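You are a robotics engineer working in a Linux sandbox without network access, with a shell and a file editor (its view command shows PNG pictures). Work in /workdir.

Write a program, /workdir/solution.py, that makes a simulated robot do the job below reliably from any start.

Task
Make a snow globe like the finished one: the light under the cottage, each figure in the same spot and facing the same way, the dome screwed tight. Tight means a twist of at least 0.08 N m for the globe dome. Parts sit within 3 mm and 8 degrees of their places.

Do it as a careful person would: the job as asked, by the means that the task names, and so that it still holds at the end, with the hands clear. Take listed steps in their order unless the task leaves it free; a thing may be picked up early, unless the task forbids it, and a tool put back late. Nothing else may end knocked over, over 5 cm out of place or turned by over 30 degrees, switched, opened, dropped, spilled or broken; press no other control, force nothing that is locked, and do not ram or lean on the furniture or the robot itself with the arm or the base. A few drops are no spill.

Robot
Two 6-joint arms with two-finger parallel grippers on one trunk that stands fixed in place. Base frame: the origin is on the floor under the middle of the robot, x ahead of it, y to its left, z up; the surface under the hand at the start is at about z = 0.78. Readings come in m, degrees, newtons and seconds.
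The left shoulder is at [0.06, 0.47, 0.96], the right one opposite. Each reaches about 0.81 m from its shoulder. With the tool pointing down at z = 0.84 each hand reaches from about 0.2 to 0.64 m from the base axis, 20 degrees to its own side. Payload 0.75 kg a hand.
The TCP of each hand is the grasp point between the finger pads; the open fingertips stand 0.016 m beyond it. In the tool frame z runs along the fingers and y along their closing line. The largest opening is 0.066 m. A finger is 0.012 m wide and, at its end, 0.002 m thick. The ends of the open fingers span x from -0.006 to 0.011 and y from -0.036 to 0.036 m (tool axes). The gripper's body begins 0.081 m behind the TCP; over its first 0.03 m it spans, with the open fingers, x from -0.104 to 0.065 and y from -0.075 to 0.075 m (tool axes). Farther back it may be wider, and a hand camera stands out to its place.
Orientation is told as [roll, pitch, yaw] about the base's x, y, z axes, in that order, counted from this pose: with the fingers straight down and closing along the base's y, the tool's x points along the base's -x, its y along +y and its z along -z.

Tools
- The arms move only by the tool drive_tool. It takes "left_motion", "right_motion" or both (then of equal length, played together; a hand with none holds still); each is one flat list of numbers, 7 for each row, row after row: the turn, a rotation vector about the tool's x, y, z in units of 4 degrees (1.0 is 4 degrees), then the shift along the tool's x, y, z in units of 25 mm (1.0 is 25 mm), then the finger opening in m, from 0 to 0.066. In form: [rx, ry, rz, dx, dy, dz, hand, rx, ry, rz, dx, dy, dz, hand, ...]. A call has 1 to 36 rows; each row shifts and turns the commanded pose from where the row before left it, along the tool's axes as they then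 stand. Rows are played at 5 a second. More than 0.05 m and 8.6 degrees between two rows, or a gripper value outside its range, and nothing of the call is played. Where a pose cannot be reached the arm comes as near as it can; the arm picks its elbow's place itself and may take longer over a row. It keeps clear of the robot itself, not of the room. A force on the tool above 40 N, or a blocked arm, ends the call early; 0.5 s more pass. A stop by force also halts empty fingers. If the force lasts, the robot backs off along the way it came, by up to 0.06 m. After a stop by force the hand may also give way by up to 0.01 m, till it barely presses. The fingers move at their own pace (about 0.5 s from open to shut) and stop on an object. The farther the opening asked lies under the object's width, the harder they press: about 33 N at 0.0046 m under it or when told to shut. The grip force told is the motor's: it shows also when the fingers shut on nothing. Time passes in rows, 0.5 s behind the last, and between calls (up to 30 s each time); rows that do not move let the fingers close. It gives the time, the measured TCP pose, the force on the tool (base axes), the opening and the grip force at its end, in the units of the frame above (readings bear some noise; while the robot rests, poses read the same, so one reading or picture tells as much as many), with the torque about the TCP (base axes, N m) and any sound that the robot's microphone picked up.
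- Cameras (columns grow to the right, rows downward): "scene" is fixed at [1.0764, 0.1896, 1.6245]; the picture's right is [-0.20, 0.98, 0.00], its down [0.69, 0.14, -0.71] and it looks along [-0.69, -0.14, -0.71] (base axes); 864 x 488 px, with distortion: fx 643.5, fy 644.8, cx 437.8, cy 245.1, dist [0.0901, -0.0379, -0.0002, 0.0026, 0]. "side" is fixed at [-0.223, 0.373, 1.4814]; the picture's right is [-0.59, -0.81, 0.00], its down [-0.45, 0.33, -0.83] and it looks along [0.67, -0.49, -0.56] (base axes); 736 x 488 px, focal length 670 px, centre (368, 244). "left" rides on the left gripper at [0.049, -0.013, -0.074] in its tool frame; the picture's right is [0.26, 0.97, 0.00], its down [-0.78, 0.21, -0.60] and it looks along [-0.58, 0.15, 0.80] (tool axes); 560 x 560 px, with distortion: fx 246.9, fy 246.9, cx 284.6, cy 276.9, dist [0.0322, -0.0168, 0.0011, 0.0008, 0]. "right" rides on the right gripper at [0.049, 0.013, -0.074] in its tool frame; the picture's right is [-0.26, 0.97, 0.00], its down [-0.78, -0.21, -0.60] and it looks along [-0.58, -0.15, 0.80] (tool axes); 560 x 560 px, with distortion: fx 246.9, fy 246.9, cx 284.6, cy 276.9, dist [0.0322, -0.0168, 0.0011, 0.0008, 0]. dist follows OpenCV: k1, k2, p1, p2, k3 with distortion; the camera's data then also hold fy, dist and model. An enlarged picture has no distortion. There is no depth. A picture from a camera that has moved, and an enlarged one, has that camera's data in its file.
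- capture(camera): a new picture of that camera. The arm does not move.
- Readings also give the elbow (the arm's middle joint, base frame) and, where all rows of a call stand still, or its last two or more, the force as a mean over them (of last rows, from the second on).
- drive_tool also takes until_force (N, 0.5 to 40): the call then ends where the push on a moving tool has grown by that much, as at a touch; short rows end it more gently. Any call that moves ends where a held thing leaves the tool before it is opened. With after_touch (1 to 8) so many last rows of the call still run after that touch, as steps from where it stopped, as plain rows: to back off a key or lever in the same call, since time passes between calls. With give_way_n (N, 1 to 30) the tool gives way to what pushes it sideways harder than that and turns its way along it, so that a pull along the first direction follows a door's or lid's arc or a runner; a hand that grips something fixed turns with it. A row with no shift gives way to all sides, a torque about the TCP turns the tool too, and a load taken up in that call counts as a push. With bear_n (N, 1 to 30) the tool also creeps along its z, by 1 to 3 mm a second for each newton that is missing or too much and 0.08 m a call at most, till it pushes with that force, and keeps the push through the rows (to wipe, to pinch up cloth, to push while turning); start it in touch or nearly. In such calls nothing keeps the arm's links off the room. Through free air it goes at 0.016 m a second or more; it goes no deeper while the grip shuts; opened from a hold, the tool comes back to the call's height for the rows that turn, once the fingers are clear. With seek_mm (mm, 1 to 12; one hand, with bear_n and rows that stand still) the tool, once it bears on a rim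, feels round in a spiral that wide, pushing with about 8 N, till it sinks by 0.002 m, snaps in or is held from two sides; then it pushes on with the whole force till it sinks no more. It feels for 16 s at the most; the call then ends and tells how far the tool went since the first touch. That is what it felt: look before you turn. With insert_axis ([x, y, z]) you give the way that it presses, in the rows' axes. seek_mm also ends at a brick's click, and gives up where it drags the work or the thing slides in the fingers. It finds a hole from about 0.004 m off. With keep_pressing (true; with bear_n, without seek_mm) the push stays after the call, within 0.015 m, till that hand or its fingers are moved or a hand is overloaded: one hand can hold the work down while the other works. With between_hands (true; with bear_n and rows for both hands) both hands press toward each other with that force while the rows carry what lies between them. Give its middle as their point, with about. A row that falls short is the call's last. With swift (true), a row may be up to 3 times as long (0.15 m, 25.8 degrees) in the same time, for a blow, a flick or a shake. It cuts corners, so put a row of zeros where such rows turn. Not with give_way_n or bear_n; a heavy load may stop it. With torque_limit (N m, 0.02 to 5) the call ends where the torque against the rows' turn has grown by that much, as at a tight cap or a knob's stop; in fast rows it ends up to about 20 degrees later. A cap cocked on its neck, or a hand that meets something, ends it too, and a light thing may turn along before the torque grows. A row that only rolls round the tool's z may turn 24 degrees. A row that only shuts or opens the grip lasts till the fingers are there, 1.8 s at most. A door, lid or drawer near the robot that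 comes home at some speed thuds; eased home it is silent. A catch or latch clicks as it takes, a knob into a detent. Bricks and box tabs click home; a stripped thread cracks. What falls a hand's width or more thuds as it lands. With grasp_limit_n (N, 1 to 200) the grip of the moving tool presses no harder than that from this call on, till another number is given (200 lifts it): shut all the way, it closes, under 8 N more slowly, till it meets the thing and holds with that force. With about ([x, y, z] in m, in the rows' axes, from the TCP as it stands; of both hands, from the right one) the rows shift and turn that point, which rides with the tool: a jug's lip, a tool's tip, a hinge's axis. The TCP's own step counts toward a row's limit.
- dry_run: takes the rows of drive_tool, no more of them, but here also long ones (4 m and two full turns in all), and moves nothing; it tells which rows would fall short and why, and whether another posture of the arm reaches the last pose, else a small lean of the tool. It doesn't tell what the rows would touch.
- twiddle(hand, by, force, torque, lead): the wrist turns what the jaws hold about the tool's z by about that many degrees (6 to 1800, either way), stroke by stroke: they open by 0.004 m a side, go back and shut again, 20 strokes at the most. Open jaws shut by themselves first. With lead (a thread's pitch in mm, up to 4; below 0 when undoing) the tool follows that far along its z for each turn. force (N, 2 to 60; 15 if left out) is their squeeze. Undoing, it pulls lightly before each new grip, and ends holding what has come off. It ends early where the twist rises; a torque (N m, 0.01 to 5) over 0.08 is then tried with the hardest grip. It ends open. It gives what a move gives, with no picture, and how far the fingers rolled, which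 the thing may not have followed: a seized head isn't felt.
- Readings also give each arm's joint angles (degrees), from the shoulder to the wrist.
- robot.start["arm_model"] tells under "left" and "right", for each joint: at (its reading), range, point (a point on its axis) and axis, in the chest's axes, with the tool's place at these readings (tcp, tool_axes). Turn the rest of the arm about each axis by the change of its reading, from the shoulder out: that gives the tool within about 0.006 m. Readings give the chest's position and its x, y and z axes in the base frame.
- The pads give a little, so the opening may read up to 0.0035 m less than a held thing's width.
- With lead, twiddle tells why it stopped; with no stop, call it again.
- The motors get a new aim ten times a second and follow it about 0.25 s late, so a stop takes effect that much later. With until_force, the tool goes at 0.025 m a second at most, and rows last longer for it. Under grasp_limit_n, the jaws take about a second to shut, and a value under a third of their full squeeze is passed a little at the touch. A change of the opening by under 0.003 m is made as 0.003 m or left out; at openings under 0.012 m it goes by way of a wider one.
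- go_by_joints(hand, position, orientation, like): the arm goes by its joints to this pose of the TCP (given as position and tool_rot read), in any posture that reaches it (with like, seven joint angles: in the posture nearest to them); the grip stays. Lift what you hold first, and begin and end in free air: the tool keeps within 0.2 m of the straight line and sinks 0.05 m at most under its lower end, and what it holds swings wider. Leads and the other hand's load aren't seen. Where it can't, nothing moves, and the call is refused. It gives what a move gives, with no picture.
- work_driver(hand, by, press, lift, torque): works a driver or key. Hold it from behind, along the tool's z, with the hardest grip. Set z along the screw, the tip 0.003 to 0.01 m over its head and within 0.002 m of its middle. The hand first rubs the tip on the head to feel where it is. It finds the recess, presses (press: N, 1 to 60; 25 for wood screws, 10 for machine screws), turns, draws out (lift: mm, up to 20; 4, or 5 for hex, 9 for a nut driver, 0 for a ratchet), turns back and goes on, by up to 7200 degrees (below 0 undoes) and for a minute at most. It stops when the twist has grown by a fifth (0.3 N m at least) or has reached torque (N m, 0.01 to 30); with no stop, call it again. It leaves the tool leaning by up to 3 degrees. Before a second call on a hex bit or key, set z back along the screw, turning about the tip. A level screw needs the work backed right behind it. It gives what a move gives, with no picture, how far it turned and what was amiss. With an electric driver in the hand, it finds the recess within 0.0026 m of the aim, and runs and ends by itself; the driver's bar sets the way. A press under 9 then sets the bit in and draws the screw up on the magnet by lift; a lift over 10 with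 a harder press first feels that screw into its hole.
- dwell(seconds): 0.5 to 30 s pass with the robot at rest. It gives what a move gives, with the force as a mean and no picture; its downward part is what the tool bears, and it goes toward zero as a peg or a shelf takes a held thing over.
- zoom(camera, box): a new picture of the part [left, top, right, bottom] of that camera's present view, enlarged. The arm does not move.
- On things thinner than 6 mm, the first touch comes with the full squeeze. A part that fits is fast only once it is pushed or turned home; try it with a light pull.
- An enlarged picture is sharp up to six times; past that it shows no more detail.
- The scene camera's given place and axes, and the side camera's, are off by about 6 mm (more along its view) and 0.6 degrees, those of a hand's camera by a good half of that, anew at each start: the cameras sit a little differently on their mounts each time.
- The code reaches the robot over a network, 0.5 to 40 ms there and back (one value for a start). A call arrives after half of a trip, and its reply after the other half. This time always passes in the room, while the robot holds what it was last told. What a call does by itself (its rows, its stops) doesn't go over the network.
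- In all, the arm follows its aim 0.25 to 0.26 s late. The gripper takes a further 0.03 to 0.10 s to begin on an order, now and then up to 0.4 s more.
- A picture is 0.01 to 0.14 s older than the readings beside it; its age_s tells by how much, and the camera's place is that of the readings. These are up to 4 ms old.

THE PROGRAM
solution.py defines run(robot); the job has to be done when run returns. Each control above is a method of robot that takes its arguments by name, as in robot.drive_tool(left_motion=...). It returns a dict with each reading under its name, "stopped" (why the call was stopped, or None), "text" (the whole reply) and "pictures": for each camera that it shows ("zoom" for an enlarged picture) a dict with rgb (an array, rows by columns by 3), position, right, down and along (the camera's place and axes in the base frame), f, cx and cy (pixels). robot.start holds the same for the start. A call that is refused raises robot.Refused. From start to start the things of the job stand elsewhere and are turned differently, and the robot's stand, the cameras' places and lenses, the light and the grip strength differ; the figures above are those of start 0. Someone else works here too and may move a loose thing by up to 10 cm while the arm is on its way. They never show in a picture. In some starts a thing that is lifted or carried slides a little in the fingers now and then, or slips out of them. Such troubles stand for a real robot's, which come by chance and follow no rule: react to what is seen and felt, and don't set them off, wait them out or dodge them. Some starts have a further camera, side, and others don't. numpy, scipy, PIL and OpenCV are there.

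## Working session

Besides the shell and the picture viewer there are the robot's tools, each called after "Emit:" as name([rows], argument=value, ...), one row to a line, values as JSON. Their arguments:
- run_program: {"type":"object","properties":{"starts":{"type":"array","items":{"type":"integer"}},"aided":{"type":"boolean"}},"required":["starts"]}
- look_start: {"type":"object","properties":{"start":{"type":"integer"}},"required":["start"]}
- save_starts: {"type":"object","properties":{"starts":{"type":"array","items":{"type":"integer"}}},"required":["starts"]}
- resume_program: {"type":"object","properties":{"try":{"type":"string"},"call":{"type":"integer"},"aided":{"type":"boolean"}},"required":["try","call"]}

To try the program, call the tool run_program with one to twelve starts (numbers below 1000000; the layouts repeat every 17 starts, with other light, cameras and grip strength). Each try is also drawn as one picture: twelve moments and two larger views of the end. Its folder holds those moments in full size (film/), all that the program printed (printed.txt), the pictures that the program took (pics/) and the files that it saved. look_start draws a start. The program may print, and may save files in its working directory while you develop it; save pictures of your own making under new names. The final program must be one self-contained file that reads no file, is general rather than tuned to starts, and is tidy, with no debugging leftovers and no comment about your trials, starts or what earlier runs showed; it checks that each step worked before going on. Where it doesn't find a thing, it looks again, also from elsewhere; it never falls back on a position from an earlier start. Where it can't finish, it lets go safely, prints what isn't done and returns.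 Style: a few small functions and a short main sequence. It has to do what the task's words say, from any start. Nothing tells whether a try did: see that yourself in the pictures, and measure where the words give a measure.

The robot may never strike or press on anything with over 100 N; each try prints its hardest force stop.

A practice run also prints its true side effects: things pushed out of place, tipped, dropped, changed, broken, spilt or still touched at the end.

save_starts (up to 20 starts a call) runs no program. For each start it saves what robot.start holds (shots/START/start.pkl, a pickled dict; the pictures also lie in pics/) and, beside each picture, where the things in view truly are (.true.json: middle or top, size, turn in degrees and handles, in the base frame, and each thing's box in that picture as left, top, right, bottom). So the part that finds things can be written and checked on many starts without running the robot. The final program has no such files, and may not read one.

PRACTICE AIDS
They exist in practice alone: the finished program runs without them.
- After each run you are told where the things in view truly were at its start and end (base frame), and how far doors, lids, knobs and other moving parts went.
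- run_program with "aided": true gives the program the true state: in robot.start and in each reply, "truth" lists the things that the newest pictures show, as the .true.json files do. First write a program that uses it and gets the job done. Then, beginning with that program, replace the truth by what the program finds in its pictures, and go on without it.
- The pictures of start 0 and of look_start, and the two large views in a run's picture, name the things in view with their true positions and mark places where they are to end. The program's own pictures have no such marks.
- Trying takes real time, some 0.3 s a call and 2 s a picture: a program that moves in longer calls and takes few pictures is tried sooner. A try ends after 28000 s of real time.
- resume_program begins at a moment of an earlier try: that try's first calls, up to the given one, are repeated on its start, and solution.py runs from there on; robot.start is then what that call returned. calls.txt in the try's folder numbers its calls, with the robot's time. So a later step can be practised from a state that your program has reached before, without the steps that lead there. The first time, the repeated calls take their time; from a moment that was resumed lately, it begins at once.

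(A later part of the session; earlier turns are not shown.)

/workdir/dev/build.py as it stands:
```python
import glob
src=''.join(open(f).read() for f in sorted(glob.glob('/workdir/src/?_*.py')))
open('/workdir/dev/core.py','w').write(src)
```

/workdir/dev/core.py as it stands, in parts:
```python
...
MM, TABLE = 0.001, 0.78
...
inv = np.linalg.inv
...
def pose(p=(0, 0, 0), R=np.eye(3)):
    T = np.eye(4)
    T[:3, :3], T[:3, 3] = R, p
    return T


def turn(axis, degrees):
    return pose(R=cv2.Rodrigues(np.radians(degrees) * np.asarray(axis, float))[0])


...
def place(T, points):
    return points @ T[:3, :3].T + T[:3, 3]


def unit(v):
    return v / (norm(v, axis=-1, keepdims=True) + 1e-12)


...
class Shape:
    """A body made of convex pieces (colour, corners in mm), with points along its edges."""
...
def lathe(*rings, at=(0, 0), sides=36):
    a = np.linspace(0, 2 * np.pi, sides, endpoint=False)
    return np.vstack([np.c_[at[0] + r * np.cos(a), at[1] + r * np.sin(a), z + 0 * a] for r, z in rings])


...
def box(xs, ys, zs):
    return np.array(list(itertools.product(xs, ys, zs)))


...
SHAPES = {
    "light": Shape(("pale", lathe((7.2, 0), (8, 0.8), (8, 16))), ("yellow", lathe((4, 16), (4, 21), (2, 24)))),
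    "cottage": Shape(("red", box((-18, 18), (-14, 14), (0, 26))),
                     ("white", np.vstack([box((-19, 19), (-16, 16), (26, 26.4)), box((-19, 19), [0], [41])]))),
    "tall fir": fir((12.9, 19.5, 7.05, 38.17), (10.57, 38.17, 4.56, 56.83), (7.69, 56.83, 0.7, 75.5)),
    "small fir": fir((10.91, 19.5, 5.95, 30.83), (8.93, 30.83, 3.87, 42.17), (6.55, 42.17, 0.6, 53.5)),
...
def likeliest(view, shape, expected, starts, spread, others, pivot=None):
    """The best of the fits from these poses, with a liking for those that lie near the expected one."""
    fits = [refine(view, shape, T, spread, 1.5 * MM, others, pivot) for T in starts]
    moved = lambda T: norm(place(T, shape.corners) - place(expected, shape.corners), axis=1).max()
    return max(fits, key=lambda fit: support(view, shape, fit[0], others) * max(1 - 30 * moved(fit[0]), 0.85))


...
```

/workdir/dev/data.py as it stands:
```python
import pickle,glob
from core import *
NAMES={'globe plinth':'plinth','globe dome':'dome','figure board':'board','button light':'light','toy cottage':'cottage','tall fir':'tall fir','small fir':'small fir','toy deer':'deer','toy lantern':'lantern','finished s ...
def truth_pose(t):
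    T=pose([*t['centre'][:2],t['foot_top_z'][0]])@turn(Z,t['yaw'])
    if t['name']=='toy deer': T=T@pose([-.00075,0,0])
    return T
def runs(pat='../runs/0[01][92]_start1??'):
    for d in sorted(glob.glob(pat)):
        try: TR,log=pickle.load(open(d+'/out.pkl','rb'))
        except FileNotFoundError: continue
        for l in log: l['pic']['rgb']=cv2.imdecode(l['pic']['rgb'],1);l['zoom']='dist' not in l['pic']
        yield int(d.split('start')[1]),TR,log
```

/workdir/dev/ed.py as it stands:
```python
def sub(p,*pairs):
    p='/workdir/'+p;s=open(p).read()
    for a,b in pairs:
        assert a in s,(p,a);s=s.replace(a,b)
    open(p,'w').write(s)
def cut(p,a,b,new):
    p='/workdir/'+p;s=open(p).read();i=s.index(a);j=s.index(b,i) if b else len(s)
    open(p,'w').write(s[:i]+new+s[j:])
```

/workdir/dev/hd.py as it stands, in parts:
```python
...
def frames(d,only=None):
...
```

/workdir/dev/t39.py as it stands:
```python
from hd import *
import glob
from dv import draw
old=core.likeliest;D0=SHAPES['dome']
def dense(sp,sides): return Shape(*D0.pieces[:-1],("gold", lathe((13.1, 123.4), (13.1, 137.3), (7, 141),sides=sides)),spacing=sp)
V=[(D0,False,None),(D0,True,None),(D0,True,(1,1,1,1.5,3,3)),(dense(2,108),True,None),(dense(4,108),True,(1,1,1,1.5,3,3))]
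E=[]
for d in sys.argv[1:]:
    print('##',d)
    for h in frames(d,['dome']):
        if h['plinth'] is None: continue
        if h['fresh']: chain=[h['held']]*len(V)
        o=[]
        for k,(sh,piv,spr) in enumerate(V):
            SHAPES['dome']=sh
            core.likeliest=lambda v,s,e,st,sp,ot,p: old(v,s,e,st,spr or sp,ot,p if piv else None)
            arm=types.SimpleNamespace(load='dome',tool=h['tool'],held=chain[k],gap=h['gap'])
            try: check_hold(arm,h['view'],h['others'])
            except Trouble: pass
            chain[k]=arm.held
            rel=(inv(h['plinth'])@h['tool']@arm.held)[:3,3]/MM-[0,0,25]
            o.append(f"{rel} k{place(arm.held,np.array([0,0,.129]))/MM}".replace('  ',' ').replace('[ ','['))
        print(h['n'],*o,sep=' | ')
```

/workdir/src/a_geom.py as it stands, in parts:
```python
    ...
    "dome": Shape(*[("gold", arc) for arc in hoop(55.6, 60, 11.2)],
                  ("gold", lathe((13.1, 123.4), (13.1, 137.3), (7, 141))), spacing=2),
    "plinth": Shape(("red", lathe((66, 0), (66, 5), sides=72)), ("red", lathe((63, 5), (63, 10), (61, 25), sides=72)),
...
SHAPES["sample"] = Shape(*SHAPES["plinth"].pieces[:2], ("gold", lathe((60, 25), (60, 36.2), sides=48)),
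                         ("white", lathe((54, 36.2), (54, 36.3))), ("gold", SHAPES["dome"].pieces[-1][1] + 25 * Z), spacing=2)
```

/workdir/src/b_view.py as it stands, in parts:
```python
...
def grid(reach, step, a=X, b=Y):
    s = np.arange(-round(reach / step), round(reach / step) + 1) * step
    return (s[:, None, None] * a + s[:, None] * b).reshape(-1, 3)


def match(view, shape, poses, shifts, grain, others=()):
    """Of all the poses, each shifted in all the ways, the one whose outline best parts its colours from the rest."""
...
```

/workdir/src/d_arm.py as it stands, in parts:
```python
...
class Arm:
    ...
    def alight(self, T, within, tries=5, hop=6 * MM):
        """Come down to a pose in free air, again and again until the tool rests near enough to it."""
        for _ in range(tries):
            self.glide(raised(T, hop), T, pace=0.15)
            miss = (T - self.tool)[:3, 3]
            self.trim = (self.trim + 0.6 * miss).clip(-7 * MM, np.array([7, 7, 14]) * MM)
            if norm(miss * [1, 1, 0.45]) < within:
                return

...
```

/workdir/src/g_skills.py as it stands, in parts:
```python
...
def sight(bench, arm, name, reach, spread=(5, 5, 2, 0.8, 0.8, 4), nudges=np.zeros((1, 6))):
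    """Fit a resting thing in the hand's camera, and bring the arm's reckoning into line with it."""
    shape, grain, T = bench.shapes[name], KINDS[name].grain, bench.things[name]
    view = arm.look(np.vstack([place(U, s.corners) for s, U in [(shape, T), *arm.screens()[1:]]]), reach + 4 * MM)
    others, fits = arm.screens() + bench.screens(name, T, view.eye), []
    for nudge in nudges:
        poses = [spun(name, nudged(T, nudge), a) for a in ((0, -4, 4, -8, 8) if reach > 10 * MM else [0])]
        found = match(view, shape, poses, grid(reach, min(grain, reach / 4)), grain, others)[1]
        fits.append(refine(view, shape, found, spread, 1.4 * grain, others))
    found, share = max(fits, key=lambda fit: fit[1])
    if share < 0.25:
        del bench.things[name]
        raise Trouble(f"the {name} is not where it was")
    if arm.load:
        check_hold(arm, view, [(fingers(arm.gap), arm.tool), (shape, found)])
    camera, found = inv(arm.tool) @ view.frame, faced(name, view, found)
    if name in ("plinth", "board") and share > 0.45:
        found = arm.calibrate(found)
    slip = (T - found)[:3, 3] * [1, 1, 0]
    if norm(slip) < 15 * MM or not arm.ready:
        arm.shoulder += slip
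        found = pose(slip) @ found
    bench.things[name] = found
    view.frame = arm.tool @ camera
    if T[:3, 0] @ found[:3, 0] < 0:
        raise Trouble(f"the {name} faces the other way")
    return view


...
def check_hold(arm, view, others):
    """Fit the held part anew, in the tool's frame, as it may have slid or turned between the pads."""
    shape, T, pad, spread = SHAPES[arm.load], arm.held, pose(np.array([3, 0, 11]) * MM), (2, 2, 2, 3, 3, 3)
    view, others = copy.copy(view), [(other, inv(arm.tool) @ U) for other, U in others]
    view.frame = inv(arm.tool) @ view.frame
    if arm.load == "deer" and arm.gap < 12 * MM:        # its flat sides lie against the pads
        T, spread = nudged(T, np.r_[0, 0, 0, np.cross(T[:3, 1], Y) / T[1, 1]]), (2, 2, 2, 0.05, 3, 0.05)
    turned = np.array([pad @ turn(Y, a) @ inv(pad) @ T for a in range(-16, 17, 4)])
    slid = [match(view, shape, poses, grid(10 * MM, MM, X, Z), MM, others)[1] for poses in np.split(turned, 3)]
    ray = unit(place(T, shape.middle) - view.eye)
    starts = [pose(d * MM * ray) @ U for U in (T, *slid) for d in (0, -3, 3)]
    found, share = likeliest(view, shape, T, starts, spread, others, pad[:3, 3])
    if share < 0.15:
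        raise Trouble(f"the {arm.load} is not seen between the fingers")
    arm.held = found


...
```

View /workdir/dev/m1.png

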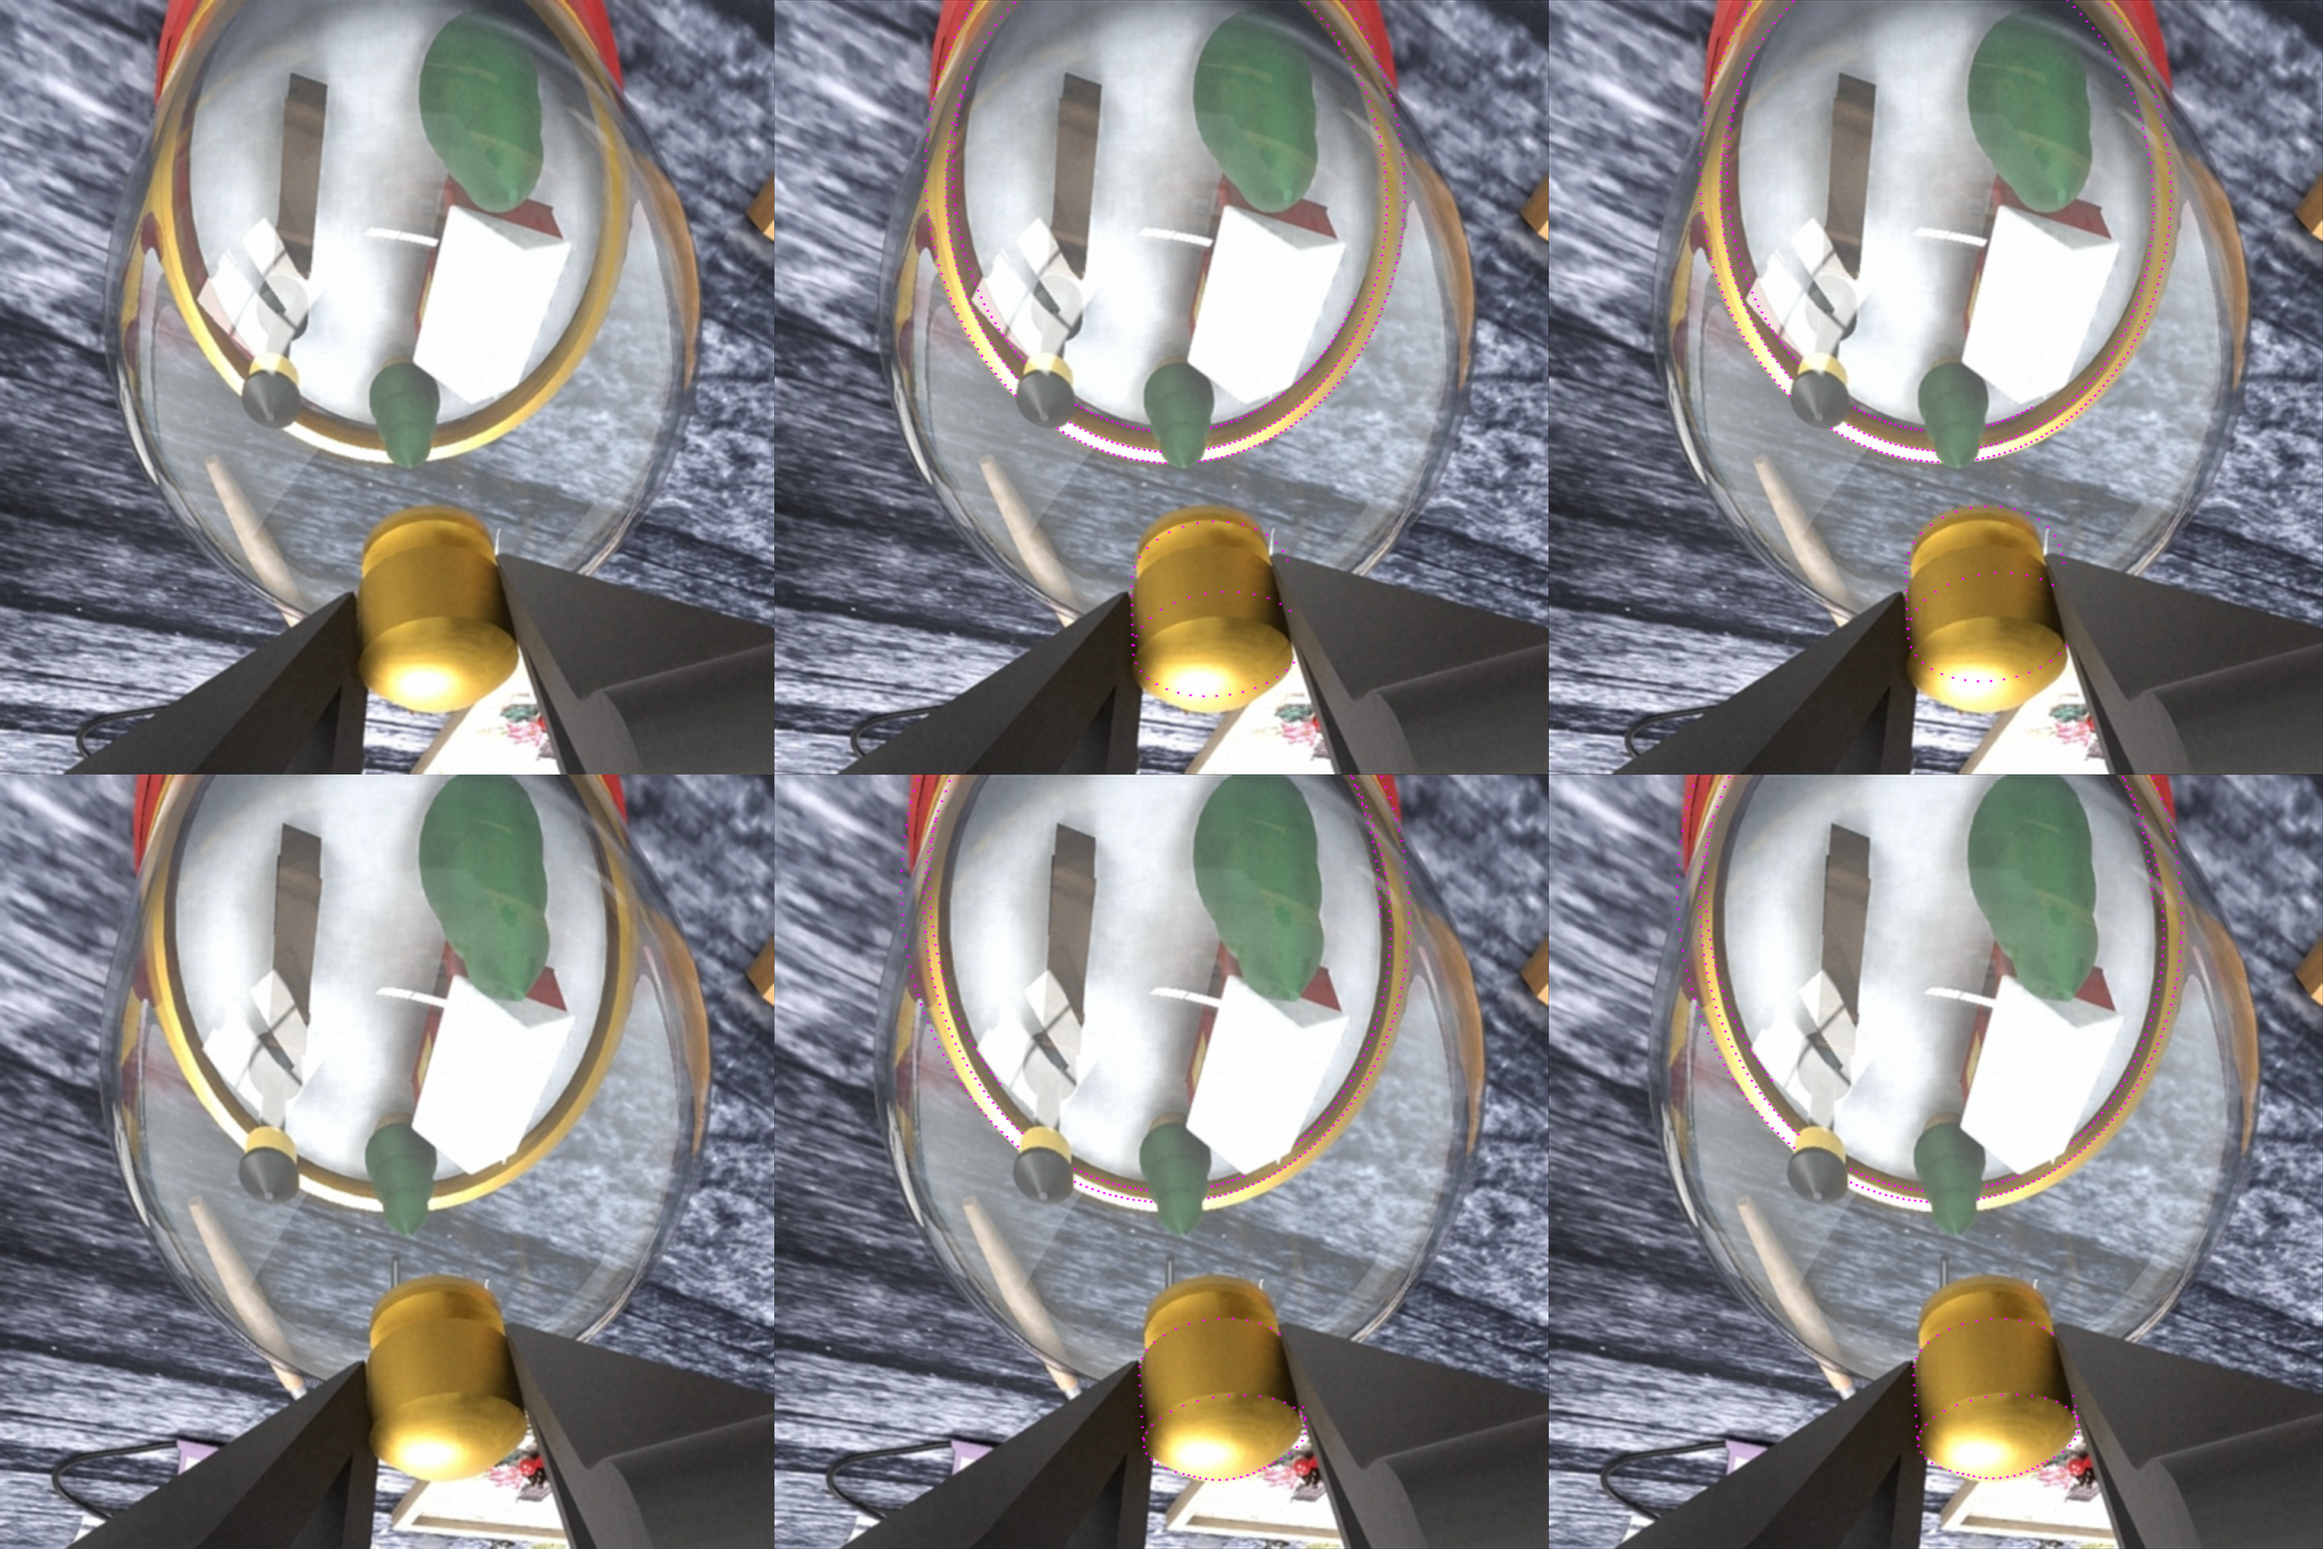

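```bash
cd /workdir/dev; cat > /tmp/e.py <<'E'
from ed import *
sub('src/g_skills.py',
('''    turned = np.array([pad @ turn(Y, a) @ inv(pad) @ T for a in range(-16, 17, 4)])
    slid = [match(view, shape, poses, grid(10 * MM, MM, X, Z), MM, others)[1] for poses in np.split(turned, 3)]
''','''    swings, slide = (box(range(-4, 5), range(-6, 7), [0]), 1) if arm.load == "dome" else (box([0], range(-16, 17, 4), [0]), 10)
    turned = np.array([pad @ turn(swing, 1) @ inv(pad) @ T for swing in swings])
    slid = [match(view, shape, poses, grid(slide * MM, MM, X, Z), MM, others)[1] for poses in np.split(turned, 3)]
'''))
E
PYTHONPATH=. python3 /tmp/e.py; python3 build.py; sed -i 's/^V=.*/V=[(D0,False,None),(D0,True,None),(dense(2,108),True,None)]/' t39.py; time python3 t39.py 045_start216 045_start215 043_start204 045_start214 041_start219| sed 's/  */ /g'
```

```text
## 045_start216
90 | [5.6 1.8 100.4] k[4.4 0.2 10.0] | [5.5 1.8 100.4] k[4.3 0.2 10.0] | [5.6 1.9 100.3] k[4.2 0.2 10.1]
91 | [-2.5 1.7 87.2] k[4.3 0.4 9.9] | [-2.4 1.7 87.2] k[4.3 0.3 10.0] | [-2.4 1.7 87.1] k[4.3 0.3 10.0]
92 | [-0.8 0.3 47.5] k[4.3 0.4 9.9] | [-0.8 0.3 47.5] k[4.3 0.4 9.9] | [-0.8 0.3 47.5] k[4.2 0.3 10.0]
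93 | [-2.1 0.4 18.2] k[4.3 0.3 10.0] | [-2.1 0.4 18.2] k[4.3 0.3 10.0] | [-2.1 0.4 18.2] k[4.3 0.3 10.0]
94 | [-2.1 -3.0 11.0] k[4.5 0.2 10.1] | [-2.1 -3.0 11.0] k[4.5 0.2 10.1] | [-2.2 -3.0 11.1] k[4.5 0.3 10.0]
95 | [-2.5 -3.2 9.6] k[4.4 0.3 10.0] | [0.8 -1.3 9.6] k[4.2 0.3 9.9] | [0.8 -1.3 9.6] k[4.3 0.4 9.8]
96 | [-3.3 0.8 12.6] k[4.2 0.4 9.6] | [-3.3 0.8 12.6] k[4.2 0.4 9.6] | [-3.2 0.8 12.5] k[4.2 0.3 9.6]
97 | [-0.4 -0.2 7.2] k[4.2 0.3 9.6] | [-0.4 -0.2 7.2] k[4.2 0.3 9.6] | [-0.4 -0.2 7.2] k[4.2 0.2 9.6]
98 | [1.8 -1.5 7.2] k[4.2 0.2 9.4] | [1.7 -1.6 7.2] k[4.2 0.2 9.4] | [1.8 -1.5 7.2] k[4.2 0.1 9.4]
99 | [-0.4 -0.2 7.1] k[4.4 0.2 9.2] | [-0.5 -0.2 7.1] k[4.4 0.2 9.2] | [-0.5 -0.1 7.0] k[4.4 0.3 9.3]
100 | [-0.6 -0.2 7.1] k[4.6 0.2 8.5] | [-0.6 -0.2 7.1] k[4.6 0.3 8.5] | [-0.4 -0.2 7.0] k[4.4 0.2 8.8]
101 | [-0.5 -0.2 7.0] k[4.7 0.3 8.5] | [-0.5 -0.2 7.0] k[4.6 0.3 8.5] | [-0.5 -0.2 7.0] k[4.6 0.3 8.5]
102 | [-0.5 -0.2 7.1] k[4.5 0.4 8.3] | [-0.4 -0.2 7.0] k[4.4 0.4 8.4] | [-0.4 -0.2 7.0] k[4.5 0.3 8.3]
103 | [-0.5 -0.2 7.1] k[4.5 0.4 8.2] | [-0.4 -0.2 7.1] k[4.5 0.4 8.3] | [-0.4 -0.2 7.1] k[4.5 0.4 8.3]
## 045_start215
87 | [2.9 1.4 98.4] k[4.4 0.5 11.6] | [2.9 1.4 98.4] k[4.4 0.4 11.6] | [2.9 1.4 98.4] k[4.4 0.4 11.6]
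88 | [0.3 -1.4 88.9] k[4.7 0.7 11.6] | [0.3 -1.4 88.8] k[4.7 0.7 11.6] | [0.3 -1.4 88.8] k[4.6 0.6 11.7]
89 | [0.3 -1.1 44.7] k[4.4 0.4 11.3] | [0.3 -1.1 44.7] k[4.4 0.4 11.3] | [0.2 -1.1 44.6] k[4.3 0.4 11.4]
90 | [1.5 -1.3 19.2] k[4.2 0.4 11.3] | [1.5 -1.3 19.2] k[4.3 0.4 11.3] | [1.5 -1.3 19.1] k[4.2 0.4 11.4]
91 | [3.2 1.5 9.5] k[4.4 0.3 10.9] | [3.2 1.5 9.6] k[4.4 0.3 10.9] | [3.2 1.5 9.5] k[4.4 0.3 11.0]
92 | [0.7 1.7 10.2] k[4.7 0.6 10.9] | [0.6 1.8 10.2] k[4.7 0.6 10.9] | [0.7 1.8 10.0] k[4.5 0.5 11.1]
93 | [1.1 2.2 10.1] k[7.2 2.1 7.9] | [1.1 2.2 10.1] k[7.2 2.0 7.9] | [0.2 -0.3 7.3] k[4.2 0.7 11.0]
94 | [0.9 0.6 12.5] k[9.0 3.5 4.7] | [1.0 0.6 12.5] k[8.9 3.4 4.8] | [0.1 -0.3 6.9] k[4.3 0.6 10.9]
## 043_start204
76 | [-10.0 -5.0 99.5] k[3.1 1.0 9.9] | [-10.0 -5.0 99.5] k[3.1 1.0 9.8] | [-10.0 -5.0 99.4] k[3.1 1.0 9.9]
77 | [1.8 -0.7 92.6] k[3.5 0.6 9.6] | [1.8 -0.7 92.6] k[3.5 0.7 9.6] | [1.9 -0.6 92.5] k[3.4 0.6 9.9]
78 | [-0.8 0.5 41.9] k[3.2 0.8 9.6] | [-0.8 0.5 41.9] k[3.2 0.8 9.6] | [-0.8 0.5 41.9] k[3.2 0.9 9.6]
79 | [0.9 -1.3 17.2] k[3.4 0.7 9.7] | [0.9 -1.3 17.2] k[3.4 0.7 9.7] | [0.9 -1.2 17.1] k[3.3 0.7 9.8]
80 | [2.0 0.2 11.5] k[3.0 0.5 9.8] | [2.0 0.2 11.5] k[3.0 0.5 9.8] | [2.0 0.3 11.4] k[3.0 0.5 9.8]
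81 | [1.2 1.3 11.5] k[3.5 0.6 9.6] | [1.2 1.3 11.5] k[3.5 0.6 9.6] | [1.2 1.3 11.4] k[3.4 0.6 9.7]
82 | [1.1 -1.2 1.9] k[0.9 -0.4 16.8] | [-0.6 -0.2 7.6] k[3.5 0.6 9.7] | [-0.5 -0.1 7.4] k[3.3 0.5 9.9]
83 | [1.2 -1.2 1.7] k[0.6 -0.6 17.4] | [-0.4 -0.2 7.5] k[3.2 0.4 10.3] | [-0.3 -0.2 7.4] k[3.1 0.4 10.4]
## 045_start214
104 | [6.2 3.8 100.6] k[4.1 -0.1 10.5] | [6.2 3.8 100.6] k[4.1 -0.0 10.5] | [6.2 3.8 100.6] k[4.1 -0.0 10.5]
105 | [-0.2 -0.9 89.3] k[4.1 0.3 10.3] | [-0.2 -0.9 89.3] k[4.1 0.3 10.4] | [-0.2 -0.9 89.2] k[4.0 0.3 10.4]
106 | [-0.3 -1.2 45.4] k[4.1 0.1 10.3] | [-0.3 -1.2 45.4] k[4.1 0.1 10.3] | [-0.3 -1.2 45.3] k[4.1 0.0 10.4]
107 | [-1.9 -0.8 18.5] k[3.9 0.3 10.5] | [-1.9 -0.8 18.5] k[3.9 0.3 10.5] | [-1.9 -0.8 18.4] k[3.8 0.2 10.5]
108 | [0.0 -2.9 9.7] k[4.1 -0.2 10.2] | [0.0 -2.9 9.7] k[4.1 0.0 10.2] | [0.1 -2.8 9.5] k[4.0 -0.2 10.4]
109 | [1.7 1.0 9.8] k[3.9 -0.2 10.4] | [1.7 1.0 9.8] k[3.9 -0.2 10.4] | [1.8 1.0 9.7] k[3.8 -0.4 10.5]
110 | [-0.4 -0.0 6.7] k[3.6 0.1 10.0] | [-0.4 -0.0 6.7] k[3.6 0.0 10.1] | [-0.4 -0.0 6.6] k[3.5 -0.0 10.3]
111 | [-0.3 0.0 6.8] k[3.4 0.2 10.2] | [-0.4 -0.0 6.9] k[3.5 0.4 10.1] | [-0.4 0.0 6.8] k[3.3 0.3 10.3]
## 041_start219
94 | [3.9 1.1 99.1] k[3.8 0.2 9.3] | [3.9 1.1 99.1] k[3.8 0.2 9.3] | [3.8 1.1 99.0] k[3.7 0.2 9.4]
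95 | [1.6 1.8 88.9] k[3.8 0.4 9.5] | [1.6 1.8 88.8] k[3.8 0.4 9.5] | [1.6 1.8 88.9] k[3.7 0.5 9.5]
96 | [0.8 -0.7 43.9] k[3.7 0.5 9.4] | [0.8 -0.8 43.9] k[3.7 0.5 9.3] | [0.8 -0.7 43.9] k[3.7 0.5 9.4]
97 | [1.2 -0.1 20.6] k[3.5 0.3 9.2] | [1.2 -0.2 20.6] k[3.5 0.3 9.2] | [1.2 -0.1 20.5] k[3.5 0.2 9.3]
98 | [1.8 2.6 10.3] k[3.7 0.4 9.1] | [1.8 2.6 10.4] k[3.7 0.5 9.1] | [1.8 2.6 10.2] k[3.6 0.5 9.2]
99 | [-1.9 -4.0 9.7] k[3.7 0.1 8.6] | [-1.9 -4.0 9.7] k[3.8 0.1 8.6] | [-1.9 -3.9 9.5] k[3.7 0.1 8.7]
100 | [-0.5 2.7 9.2] k[3.6 0.0 8.3] | [-0.5 2.7 9.2] k[3.6 0.0 8.3] | [-0.5 2.7 9.0] k[3.4 -0.0 8.6]
101 | [0.2 -0.3 7.1] k[3.5 0.3 8.6] | [0.2 -0.3 7.1] k[3.5 0.3 8.6] | [0.2 -0.3 6.9] k[3.4 0.3 8.8]
102 | [0.2 -0.3 7.0] k[3.5 0.2 8.4] | [0.2 -0.3 7.0] k[3.5 0.2 8.4] | [0.2 -0.3 6.9] k[3.4 0.2 8.6]
real	4m11.150s
user	4m10.175s
sys	0m0.247s
```

```bash
cd /workdir/dev; cat > t41.py <<'E'
from hd import *
import time
D0=SHAPES['dome']
SHAPES['dome']=Shape(*D0.pieces[:-1],("gold", lathe((13.1, 123.4), (13.1, 137.3), (7, 141),sides=108)),spacing=float(sys.argv[1]))
shape=SHAPES['dome']
def hold(k,T,h):
    pad=pose(np.array([3,0,11])*MM);view=copy.copy(h['view']);others=[(o,inv(h['tool'])@U) for o,U in h['others']];view.frame=inv(h['tool'])@view.frame
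    sw=lambda s:pad@turn(s,1)@inv(pad)@T
    ray=unit(place(T,shape.middle)-view.eye)
    if k==0:
        slid=[match(view,shape,[sw(s) for s in g],grid(MM,MM,X,Z),MM,others)[1] for g in box(range(-4,5),range(-6,7),[0]).reshape(9,13,3)]
        starts=[pose(d*MM*ray)@U for U in (T,*slid) for d in (0,-3,3)]
    else:
        starts=[sw(s) for s in grid(3.6,1.2)]+[pose(d*MM*ray)@T for d in (-3,3)]
    return likeliest(view,shape,T,starts,(2,2,2,3,3,3),others,pad[:3,3])
for d,lo in (('045_start216',93),('045_start215',90),('043_start204',79),('041_start219',97),('041_start207',81)):
    print('##',d);chain=None
    for h in frames(d,['dome']):
        if h['plinth'] is None or h['n']<lo: continue
        if chain is None: chain=[h['held']]*2
        o=[]
        for k in range(2):
            t=time.time();chain[k],q=hold(k,chain[k],h)
            rel=(inv(h['plinth'])@h['tool']@chain[k])[:3,3]/MM-[0,0,25]
            o.append(f"{rel} k{place(chain[k],np.array([0,0,.129]))/MM} {q:.2f} {time.time()-t:.0f}s".replace('[ ','['))
        print(h['n'],*o,sep=' | ')
E
nproc; (python3 t41.py 2 > /tmp/a.txt & python3 t41.py 3.5 > /tmp/b.txt; wait); paste /tmp/a.txt /tmp/b.txt | sed 's/  */ /g'
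```

```text
2
## 045_start216	## 045_start216
93 | [-2.0 0.4 18.1] k[4.2 0.3 10.1] 0.46 3s | [-2.0 0.4 18.1] k[4.2 0.3 10.0] 0.45 4s	93 | [-2.1 0.4 18.2] k[4.3 0.4 10.0] 0.46 2s | [-2.0 0.4 18.1] k[4.2 0.3 10.1] 0.46 3s
94 | [-2.0 -3.0 10.8] k[4.4 0.2 10.3] 0.35 3s | [1.4 -1.1 11.1] k[4.3 0.3 9.9] 0.37 4s	94 | [3.3 -2.6 10.5] k[3.9 -0.0 10.6] 0.38 2s | [1.5 -1.1 11.0] k[4.2 0.3 10.0] 0.40 3s
95 | [0.8 -1.3 9.6] k[4.2 0.3 9.9] 0.40 3s | [0.8 -1.3 9.6] k[4.3 0.3 9.8] 0.40 4s	95 | [0.9 -1.3 9.5] k[4.2 0.3 9.9] 0.42 2s | [0.9 -1.3 9.5] k[4.2 0.3 9.9] 0.42 2s
96 | [-3.2 0.8 12.5] k[4.2 0.3 9.6] 0.44 3s | [-3.2 0.8 12.5] k[4.2 0.3 9.6] 0.44 4s	96 | [-3.2 0.8 12.5] k[4.2 0.3 9.6] 0.46 2s | [-3.3 0.8 12.6] k[4.2 0.3 9.6] 0.45 3s
97 | [-0.4 -0.2 7.2] k[4.2 0.2 9.6] 0.42 3s | [-0.4 -0.2 7.2] k[4.2 0.3 9.6] 0.42 4s	97 | [-0.4 -0.2 7.1] k[4.1 0.3 9.6] 0.46 2s | [-0.4 -0.2 7.2] k[4.2 0.3 9.6] 0.46 3s
98 | [-0.5 -0.2 7.1] k[4.3 0.2 9.4] 0.41 3s | [-0.5 -0.2 7.1] k[4.3 0.2 9.4] 0.41 4s	98 | [-0.4 -0.2 7.1] k[4.2 0.2 9.5] 0.45 2s | [-0.4 -0.2 7.1] k[4.3 0.2 9.4] 0.45 3s
99 | [-0.5 -0.1 7.1] k[4.4 0.3 9.3] 0.44 3s | [-0.5 -0.1 7.0] k[4.4 0.3 9.3] 0.44 4s	99 | [-0.5 -0.2 7.1] k[4.4 0.4 9.2] 0.48 2s | [-0.4 -0.2 7.0] k[4.4 0.3 9.3] 0.47 3s
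100 | [-0.4 -0.2 7.0] k[4.4 0.2 8.8] 0.43 3s | [-0.5 -0.2 7.1] k[4.5 0.3 8.6] 0.44 4s	100 | [1.6 -1.3 6.2] k[3.9 -0.2 10.0] 0.45 2s | [-0.4 -0.2 7.0] k[4.5 0.3 8.7] 0.47 3s
101 | [-0.6 -0.2 7.1] k[4.7 0.3 8.4] 0.46 3s | [-0.5 -0.2 7.0] k[4.6 0.3 8.5] 0.46 4s	101 | [-0.4 -0.2 6.9] k[4.5 0.2 8.7] 0.48 2s | [-0.5 -0.2 7.0] k[4.6 0.3 8.5] 0.48 3s
102 | [-0.4 -0.2 7.1] k[4.5 0.3 8.3] 0.45 3s | [-0.5 -0.2 7.1] k[4.5 0.3 8.2] 0.45 4s	102 | [-0.5 -0.2 7.1] k[4.6 0.3 8.2] 0.47 2s | [-0.5 -0.2 7.1] k[4.6 0.3 8.2] 0.47 3s
103 | [-0.5 -0.2 7.1] k[4.5 0.4 8.2] 0.45 3s | [-0.4 -0.2 7.1] k[4.5 0.3 8.3] 0.43 4s	103 | [-0.4 -0.2 7.0] k[4.5 0.3 8.3] 0.47 2s | [-0.5 -0.2 7.1] k[4.6 0.3 8.2] 0.47 3s
## 045_start215	## 045_start215
90 | [1.5 -1.2 19.1] k[4.2 0.3 11.5] 0.55 3s | [1.5 -1.3 19.2] k[4.2 0.4 11.4] 0.54 4s	90 | [1.5 -1.3 19.2] k[4.2 0.4 11.4] 0.49 3s | [1.5 -1.3 19.1] k[4.2 0.4 11.4] 0.49 3s
91 | [3.2 1.5 9.4] k[4.3 0.3 11.0] 0.44 3s | [3.2 1.5 9.5] k[4.4 0.3 11.0] 0.43 4s	91 | [3.1 1.5 9.2] k[4.3 0.1 11.3] 0.44 2s | [3.1 1.5 9.1] k[4.2 0.1 11.4] 0.45 3s
92 | [0.7 1.8 10.0] k[4.5 0.5 11.1] 0.52 3s | [0.7 1.8 10.1] k[4.5 0.5 11.1] 0.52 4s	92 | [0.7 1.8 9.9] k[4.5 0.4 11.3] 0.51 2s | [0.7 1.8 9.9] k[4.5 0.4 11.3] 0.51 3s
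93 | [0.2 -0.3 7.3] k[4.2 0.7 11.0] 0.54 3s | [0.2 -0.3 7.3] k[4.2 0.7 11.0] 0.54 4s	93 | [0.1 -0.3 7.0] k[4.1 0.7 11.3] 0.56 2s | [0.1 -0.3 7.1] k[4.1 0.7 11.3] 0.54 3s
94 | [0.1 -0.3 6.9] k[4.3 0.6 10.9] 0.53 3s | [0.1 -0.3 6.9] k[4.3 0.6 10.9] 0.53 4s	94 | [0.1 -0.2 6.7] k[4.2 0.6 11.1] 0.54 2s | [0.1 -0.2 6.8] k[4.2 0.6 11.0] 0.54 3s
## 043_start204	## 043_start204
79 | [0.9 -1.2 17.1] k[3.3 0.7 9.8] 0.50 3s | [0.9 -1.2 17.1] k[3.3 0.7 9.8] 0.50 4s	79 | [0.8 -1.3 17.2] k[3.4 0.8 9.7] 0.49 2s | [1.1 -1.1 16.8] k[3.2 0.6 10.2] 0.51 3s
80 | [2.1 0.3 11.3] k[2.9 0.4 9.9] 0.42 3s | [2.0 0.3 11.4] k[3.0 0.5 9.8] 0.42 4s	80 | [2.1 0.3 11.3] k[2.9 0.5 10.0] 0.48 2s | [2.1 0.3 11.3] k[2.9 0.5 10.0] 0.48 3s
81 | [1.3 1.3 11.3] k[3.3 0.6 9.8] 0.41 3s | [1.2 1.3 11.4] k[3.4 0.6 9.7] 0.40 4s	81 | [1.3 1.4 11.2] k[3.3 0.6 9.9] 0.43 2s | [1.3 1.4 11.3] k[3.3 0.6 9.9] 0.42 3s
82 | [-0.4 -0.1 7.4] k[3.3 0.5 10.0] 0.43 3s | [-0.5 -0.1 7.4] k[3.3 0.5 10.0] 0.43 4s	82 | [-0.7 -2.7 6.9] k[3.2 0.3 10.6] 0.42 2s | [-0.4 -0.1 7.3] k[3.3 0.5 10.1] 0.48 2s
83 | [-0.4 -0.2 7.5] k[3.1 0.5 10.3] 0.42 3s | [-0.4 -0.2 7.4] k[3.1 0.4 10.4] 0.42 4s	83 | [-2.1 -2.9 6.6] k[2.8 0.2 11.4] 0.46 2s | [-0.3 -0.1 7.3] k[3.0 0.4 10.6] 0.47 3s
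## 041_start219	## 041_start219
97 | [1.2 -0.1 20.5] k[3.5 0.2 9.3] 0.55 3s | [1.2 -0.1 20.5] k[3.5 0.2 9.3] 0.55 4s	97 | [1.2 -0.1 20.5] k[3.4 0.2 9.3] 0.53 2s | [1.2 -0.1 20.5] k[3.4 0.2 9.3] 0.54 3s
98 | [1.8 2.7 10.2] k[3.6 0.5 9.3] 0.45 3s | [1.8 2.6 10.2] k[3.6 0.5 9.2] 0.45 4s	98 | [1.7 2.7 10.0] k[3.5 0.4 9.5] 0.49 2s | [1.7 2.7 10.0] k[3.5 0.4 9.4] 0.49 3s
99 | [-1.9 -3.9 9.6] k[3.7 0.1 8.6] 0.46 3s | [-1.9 -3.9 9.5] k[3.6 0.1 8.7] 0.47 4s	99 | [-1.9 -3.9 9.2] k[3.5 -0.1 9.1] 0.51 2s | [-1.9 -3.9 9.4] k[3.6 0.1 8.9] 0.49 3s
100 | [-0.5 2.7 9.1] k[3.4 -0.0 8.5] 0.44 3s | [-0.5 2.7 9.0] k[3.4 -0.0 8.5] 0.44 4s	100 | [-0.6 2.8 8.8] k[3.3 -0.1 8.7] 0.48 2s | [-0.6 2.8 8.8] k[3.3 -0.1 8.8] 0.48 3s
101 | [0.2 -0.3 6.9] k[3.4 0.3 8.8] 0.51 3s | [0.2 -0.3 7.0] k[3.4 0.3 8.8] 0.52 4s	101 | [0.2 -0.3 6.7] k[3.3 0.2 9.0] 0.52 2s | [0.2 -0.3 6.7] k[3.3 0.2 9.0] 0.52 3s
102 | [0.2 -0.3 6.9] k[3.4 0.2 8.6] 0.52 3s | [0.2 -0.3 6.9] k[3.4 0.2 8.6] 0.52 4s	102 | [0.2 -0.3 6.7] k[3.3 0.1 8.9] 0.53 2s | [0.2 -0.3 6.7] k[3.3 0.1 8.9] 0.52 3s
## 041_start207	## 041_start207
81 | [-0.1 2.5 17.4] k[3.0 0.4 10.9] 0.53 3s | [-0.1 2.5 17.4] k[3.0 0.4 10.9] 0.53 4s	81 | [-0.1 2.5 17.3] k[3.0 0.4 10.9] 0.50 2s | [-0.1 2.5 17.3] k[3.0 0.4 10.9] 0.50 3s
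82 | [-2.1 2.4 10.6] k[3.3 -0.0 10.6] 0.47 3s | [-2.1 2.3 10.7] k[3.4 -0.0 10.6] 0.47 4s	82 | [-2.1 2.3 10.5] k[3.3 -0.0 10.7] 0.46 2s | [-2.1 2.3 10.5] k[3.3 -0.0 10.7] 0.46 3s
83 | [0.4 0.1 6.8] k[3.3 0.2 10.3] 0.48 3s | [0.4 0.1 6.9] k[3.3 0.2 10.2] 0.48 4s	83 | [0.4 0.1 6.9] k[3.3 0.2 10.2] 0.49 2s | [0.4 0.0 6.9] k[3.3 0.3 10.2] 0.47 3s
84 | [0.3 0.1 6.8] k[3.5 0.7 10.3] 0.49 3s | [0.3 0.1 6.9] k[3.5 0.7 10.2] 0.49 4s	84 | [0.3 0.1 6.9] k[3.5 0.7 10.3] 0.46 2s | [0.3 0.1 6.9] k[3.5 0.7 10.3] 0.46 3s
```

```bash
cd /workdir/dev; cat > /tmp/e.py <<'E'
from ed import *
sub('src/g_skills.py',
('''    swings, slide = (box(range(-4, 5), range(-6, 7), [0]), 1) if arm.load == "dome" else (box([0], range(-16, 17, 4), [0]), 10)
    turned = np.array([pad @ turn(swing, 1) @ inv(pad) @ T for swing in swings])
    slid = [match(view, shape, poses, grid(slide * MM, MM, X, Z), MM, others)[1] for poses in np.split(turned, 3)]
''','''    swung = lambda swings: np.array([pad @ turn(swing, 1) @ inv(pad) @ T for swing in swings])
    slid = [match(view, shape, poses, grid(10 * MM, MM, X, Z), MM, others)[1]
            for poses in np.split(swung(box([0], range(-16, 17, 4), [0])), 3)]
'''),
('''for d in (0, -3, 3)]
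''','''for d in (0, -3, 3)]
    if arm.load == "dome":                              # a slight swing takes its ring a long way
        starts += list(swung(grid(3.6, 1.2)))
'''),
('''    if name in ("plinth", "board") and share > 0.45:
''','''    if name in ("plinth", "board") and share > 0.45 and arm.load != "dome":     # the dome may tip the plinth
'''))
sub('src/a_geom.py',
('''("gold", lathe((13.1, 123.4), (13.1, 137.3), (7, 141))), spacing=2),''','''("gold", lathe((13.1, 123.4), (13.1, 137.3), (7, 141), sides=108)), spacing=3.5),'''),
('SHAPES["dome"].pieces[-1][1] + 25 * Z','SHAPES["dome"].pieces[-1][1][::3] + 25 * Z'))
sub('src/d_arm.py',
('''        """Come down to a pose in free air, again and again until the tool rests near enough to it."""
''','''        """Come down to a pose in free air, again and again until the tool, or its load's foot, rests near enough to it."""
'''),
('''            miss = (T - self.tool)[:3, 3]
''','''            miss = ((T - self.tool) @ (self.held if self.load else pose()))[:3, 3]
'''))
E
PYTHONPATH=. python3 /tmp/e.py; python3 build.py; cd ..; sed 's/  */ /g; s/\[ /[/g' runs/045_start213/log.txt | awk '$1>=150 && $1<=470' | cut -c1-230
```

```text
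 153 v24 light 0.86 shift [0.6 -0.3] [0.0 0.0 -0.7 -0.1 -0.2 -0.8]
 156 gap 14.4 F 33.2 miss [0.2 -0.1 0.3] trim [1.2 1.2 1.5]
 165 v25 plinth 0.74 shift [3.9 3.2] held 0.62 moved 0.5,0.5 rel [-3.5 4.4 81.7] tilt [-0.8 -0.2] Fz -2.9 miss [0.2 -0.1 0.3] then [176.4 46.9 106.7]
 169 v26 plinth 0.74 shift [0.9 -0.0] held 0.57 moved 0.8,0.6 rel [-0.0 2.2 43.8] tilt [0.1 0.6] Fz 5.3 miss [1.2 0.6 -1.4] then [0.0 0.0 0.0]
 172 v27 plinth 0.77 shift [0.5 -0.2] held 0.59 moved 0.9,1.5 rel [-0.2 -0.1 11.1] tilt [0.4 1.8] Fz 6.6 miss [-0.2 0.1 -1.3] then [0.0 0.0 0.0]
 183 v28 plinth 0.77 shift [0.1 -0.1] held 0.53 moved 0.5,0.5 rel [2.0 1.1 5.8] tilt [-0.5 0.3] Fz 9.2 miss [1.1 -1.7 -1.1] then [0.2 0.2 -2.6]
 194 v29 plinth 0.76 shift [0.4 -0.0] held 0.49 moved 0.3,0.7 rel [-0.9 -0.6 5.7] tilt [-0.7 0.0] Fz 7.1 miss [-1.3 -0.2 -1.7] then [0.9 0.8 -2.5]
 196 v30 plinth 0.77 shift [0.7 -0.3] held 0.49 moved 1.2,0.2 rel [-0.3 0.1 -0.4] tilt [-1.1 0.1] Fz 7.5 miss [-1.3 -0.2 -1.7] then [2.4 0.4 -9.4]
 201 before letting go TRUE rel [-1.5 0.2 -0.0] yaw 35 tilt 1 pl [0.454, -0.096] -86.0
 201 after TRUE rel [-0.5 0.1 -0.0] yaw 35 tilt 0 pl [0.454, -0.095] -86.0
 202 v31 plinth 0.75 shift [0.2 -0.1] [0.0 0.0 0.0 0.0 0.0 0.1]
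 202 v32 SEAT light 0.69 [-0.5 -0.1 0.0] tilt 0.1 yaw 0.1
 205 CP 128 survey
 210 == cottage left lean [40.0 40.0] w 0.031 from [0.484, 0.197, 0.78] to seat 4.2s
 220 v33 cottage 0.13 shift [0.0 0.0] [-0.7 -22.2 4.1 0.2 -0.2 10.8]
 224 PRINT Trying again: the cottage is not where it was
 224 CP 134 survey
 229 SURVEY v34 cot 89 0.484,0.197,0 y-84
 229 == cottage left lean [40.0 40.0] w 0.031 from [0.484, 0.197, 0.78] to seat 4.1s
 244 fingers [-0.0 -0.1 -0.5] 0.52 [-0.1 0.3 0.0] 0.60 [-0.2 0.3 0.3] 0.65 rival 0.66
 244 v35 board 0.72 shift [12.9 -5.6] [0.0 0.0 0.2 -0.4 0.6 0.6]
 244 v36 board 0.77 shift [-18.1 -2.1] [0.0 0.0 2.1 0.1 3.1 0.2]
 244 prepared left cam [1.0 0.9 -2.8] off [1.1 -0.5 0.1 3.2 4.7 -0.8] sh [-3.3 -29.0 0.0]
 250 v37 cottage 0.81 shift [0.0 0.0] [-7.6 -19.1 8.1 -1.8 3.8 5.2]
 254 v38 cottage 0.77 shift [0.5 -12.2] [0.0 0.0 3.4 2.4 0.0 -1.0]
 257 v39 cottage 0.85 shift [1.6 11.2] [0.0 0.0 -4.4 -2.2 0.5 1.1]
 263 v40 cottage 0.71 shift [-4.8 -0.3] [0.0 0.0 1.7 -0.9 1.5 -0.6]
 270 gap 30.5 F 32.9 miss [0.1 0.5 -0.4] trim [1.4 -0.6 1.7]
 280 v41 plinth 0.64 shift [-10.3 2.8] held 0.68 moved 1.6,2.0 rel [-2.0 -5.7 75.2] tilt [-0.2 -6.2] yaw -4.7 Fz -3.4 miss [0.1 0.5 -0.4] then [-12.6 -276.1 103.9]
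 288 v42 plinth 0.62 shift [-2.5 -1.9] held 0.61 moved 0.4,0.1 rel [-1.6 -1.4 41.1] tilt [0.7 -0.3] yaw 0.3 Fz 0.4 miss [-0.2 1.3 -3.1] then [0.0 0.0 0.0]
 293 !! stopped in row 9 (left hand): the force on the tool passed its limit at 40 N (the readings are from after the stop); the commanded pose is now the measured one
 296 PRINT Trying again: the left arm was stopped: stopped in row 9 (left hand): the force on the tool passed its limit at 40 N (the readings are from after the stop); the commanded pose is now the measured one
 296 CP 175 survey
 329 before letting go TRUE rel [-426.8 53.0 -31.5] yaw -4 tilt 0 pl [0.454, -0.095] -86.0
 329 after TRUE rel [-426.8 53.0 -32.5] yaw -4 tilt 0 pl [0.454, -0.095] -86.0
 332 CP 188 survey
 337 SURVEY v43 cot 98 0.490,0.340,0 y-90
 337 == cottage left lean [20.0 20.0] w 0.038 from [0.49, 0.34, 0.78] to [0.318, -0.112, 0.78] 4.2s
 352 fingers [0.1 -0.2 -0.1] 0.56 [0.2 -0.4 -0.1] 0.61 [0.1 -0.3 -0.2] 0.66 rival 0.68
 352 v44 board 0.91 shift [-0.5 9.0] [0.0 0.0 -2.0 -0.2 -3.0 -7.8]
 352 v45 board 0.69 shift [-0.8 2.2] [0.0 0.0 0.1 0.3 0.3 -0.1]
 352 prepared left cam [0.9 1.2 -2.7] off [1.6 1.2 -1.3 3.3 2.2 7.8] sh [-20.0 -18.3 0.0]
 358 v46 cottage 0.91 shift [10.9 -2.5] [0.0 0.0 -3.7 0.7 2.4 -0.2]
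 360 v47 cottage 0.83 shift [0.0 0.4] [0.0 0.0 0.4 -0.0 0.1 0.0]
 365 v48 cottage 0.79 shift [-0.7 0.5] [0.0 0.0 -0.3 0.1 -0.4 0.3]
 370 gap 36.7 F 32.9 miss [0.1 0.6 0.3] trim [0.6 -0.1 1.2]
 400 before letting go TRUE rel [3.8 -168.6 -31.5] yaw -48 tilt 1 pl [0.454, -0.095] -86.0
 400 after TRUE rel [3.8 -168.6 -32.5] yaw -47 tilt 0 pl [0.454, -0.095] -86.0
 403 CP 229 survey
 409 SURVEY v49 cot 98 0.295,-0.114,0 y47
 409 == cottage right lean [10.0 9.0] w 0.038 from [0.295, -0.114, 0.78] to seat 0.5s
 419 v50 cottage 0.97 shift [-7.1 0.2] [0.0 0.0 -1.4 -1.0 2.5 178.9]
 423 PRINT Trying again: the cottage faces the other way
 423 CP 243 survey
 429 == cottage right lean [11.0 9.0] w 0.038 from [0.295, -0.114, 0.779] to seat 0.6s
 440 fingers [0.1 0.2 0.3] 0.60 [0.1 0.2 0.2] 0.64 [0.4 0.1 -0.0] 0.70 rival 0.7
 440 v51 plinth 0.69 shift [6.3 1.0] [0.0 0.0 -0.3 0.3 -0.7 0.9]
 440 v52 plinth 0.66 shift [-0.6 -0.2] [0.0 0.0 -0.0 0.0 0.1 0.0]
 440 prepared right cam [8.0 -0.8 -7.0] off [-0.0 0.0 -0.0 1.2 -0.8 -0.0] sh [-7.7 -5.2 0.0]
 451 v53 cottage 0.97 shift [-4.5 -3.1] [0.0 0.0 0.1 1.9 0.9 -0.1]
 453 v54 cottage 0.96 shift [0.6 -0.0] [0.0 0.0 -0.3 0.1 0.1 0.0]
 461 v55 cottage 0.92 shift [0.0 0.5] [0.0 0.0 0.4 -0.1 -0.2 -0.2]
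 464 gap 36.8 F 33.1 miss [-0.2 0.6 1.2] trim [1.9 2.1 3.2]
```

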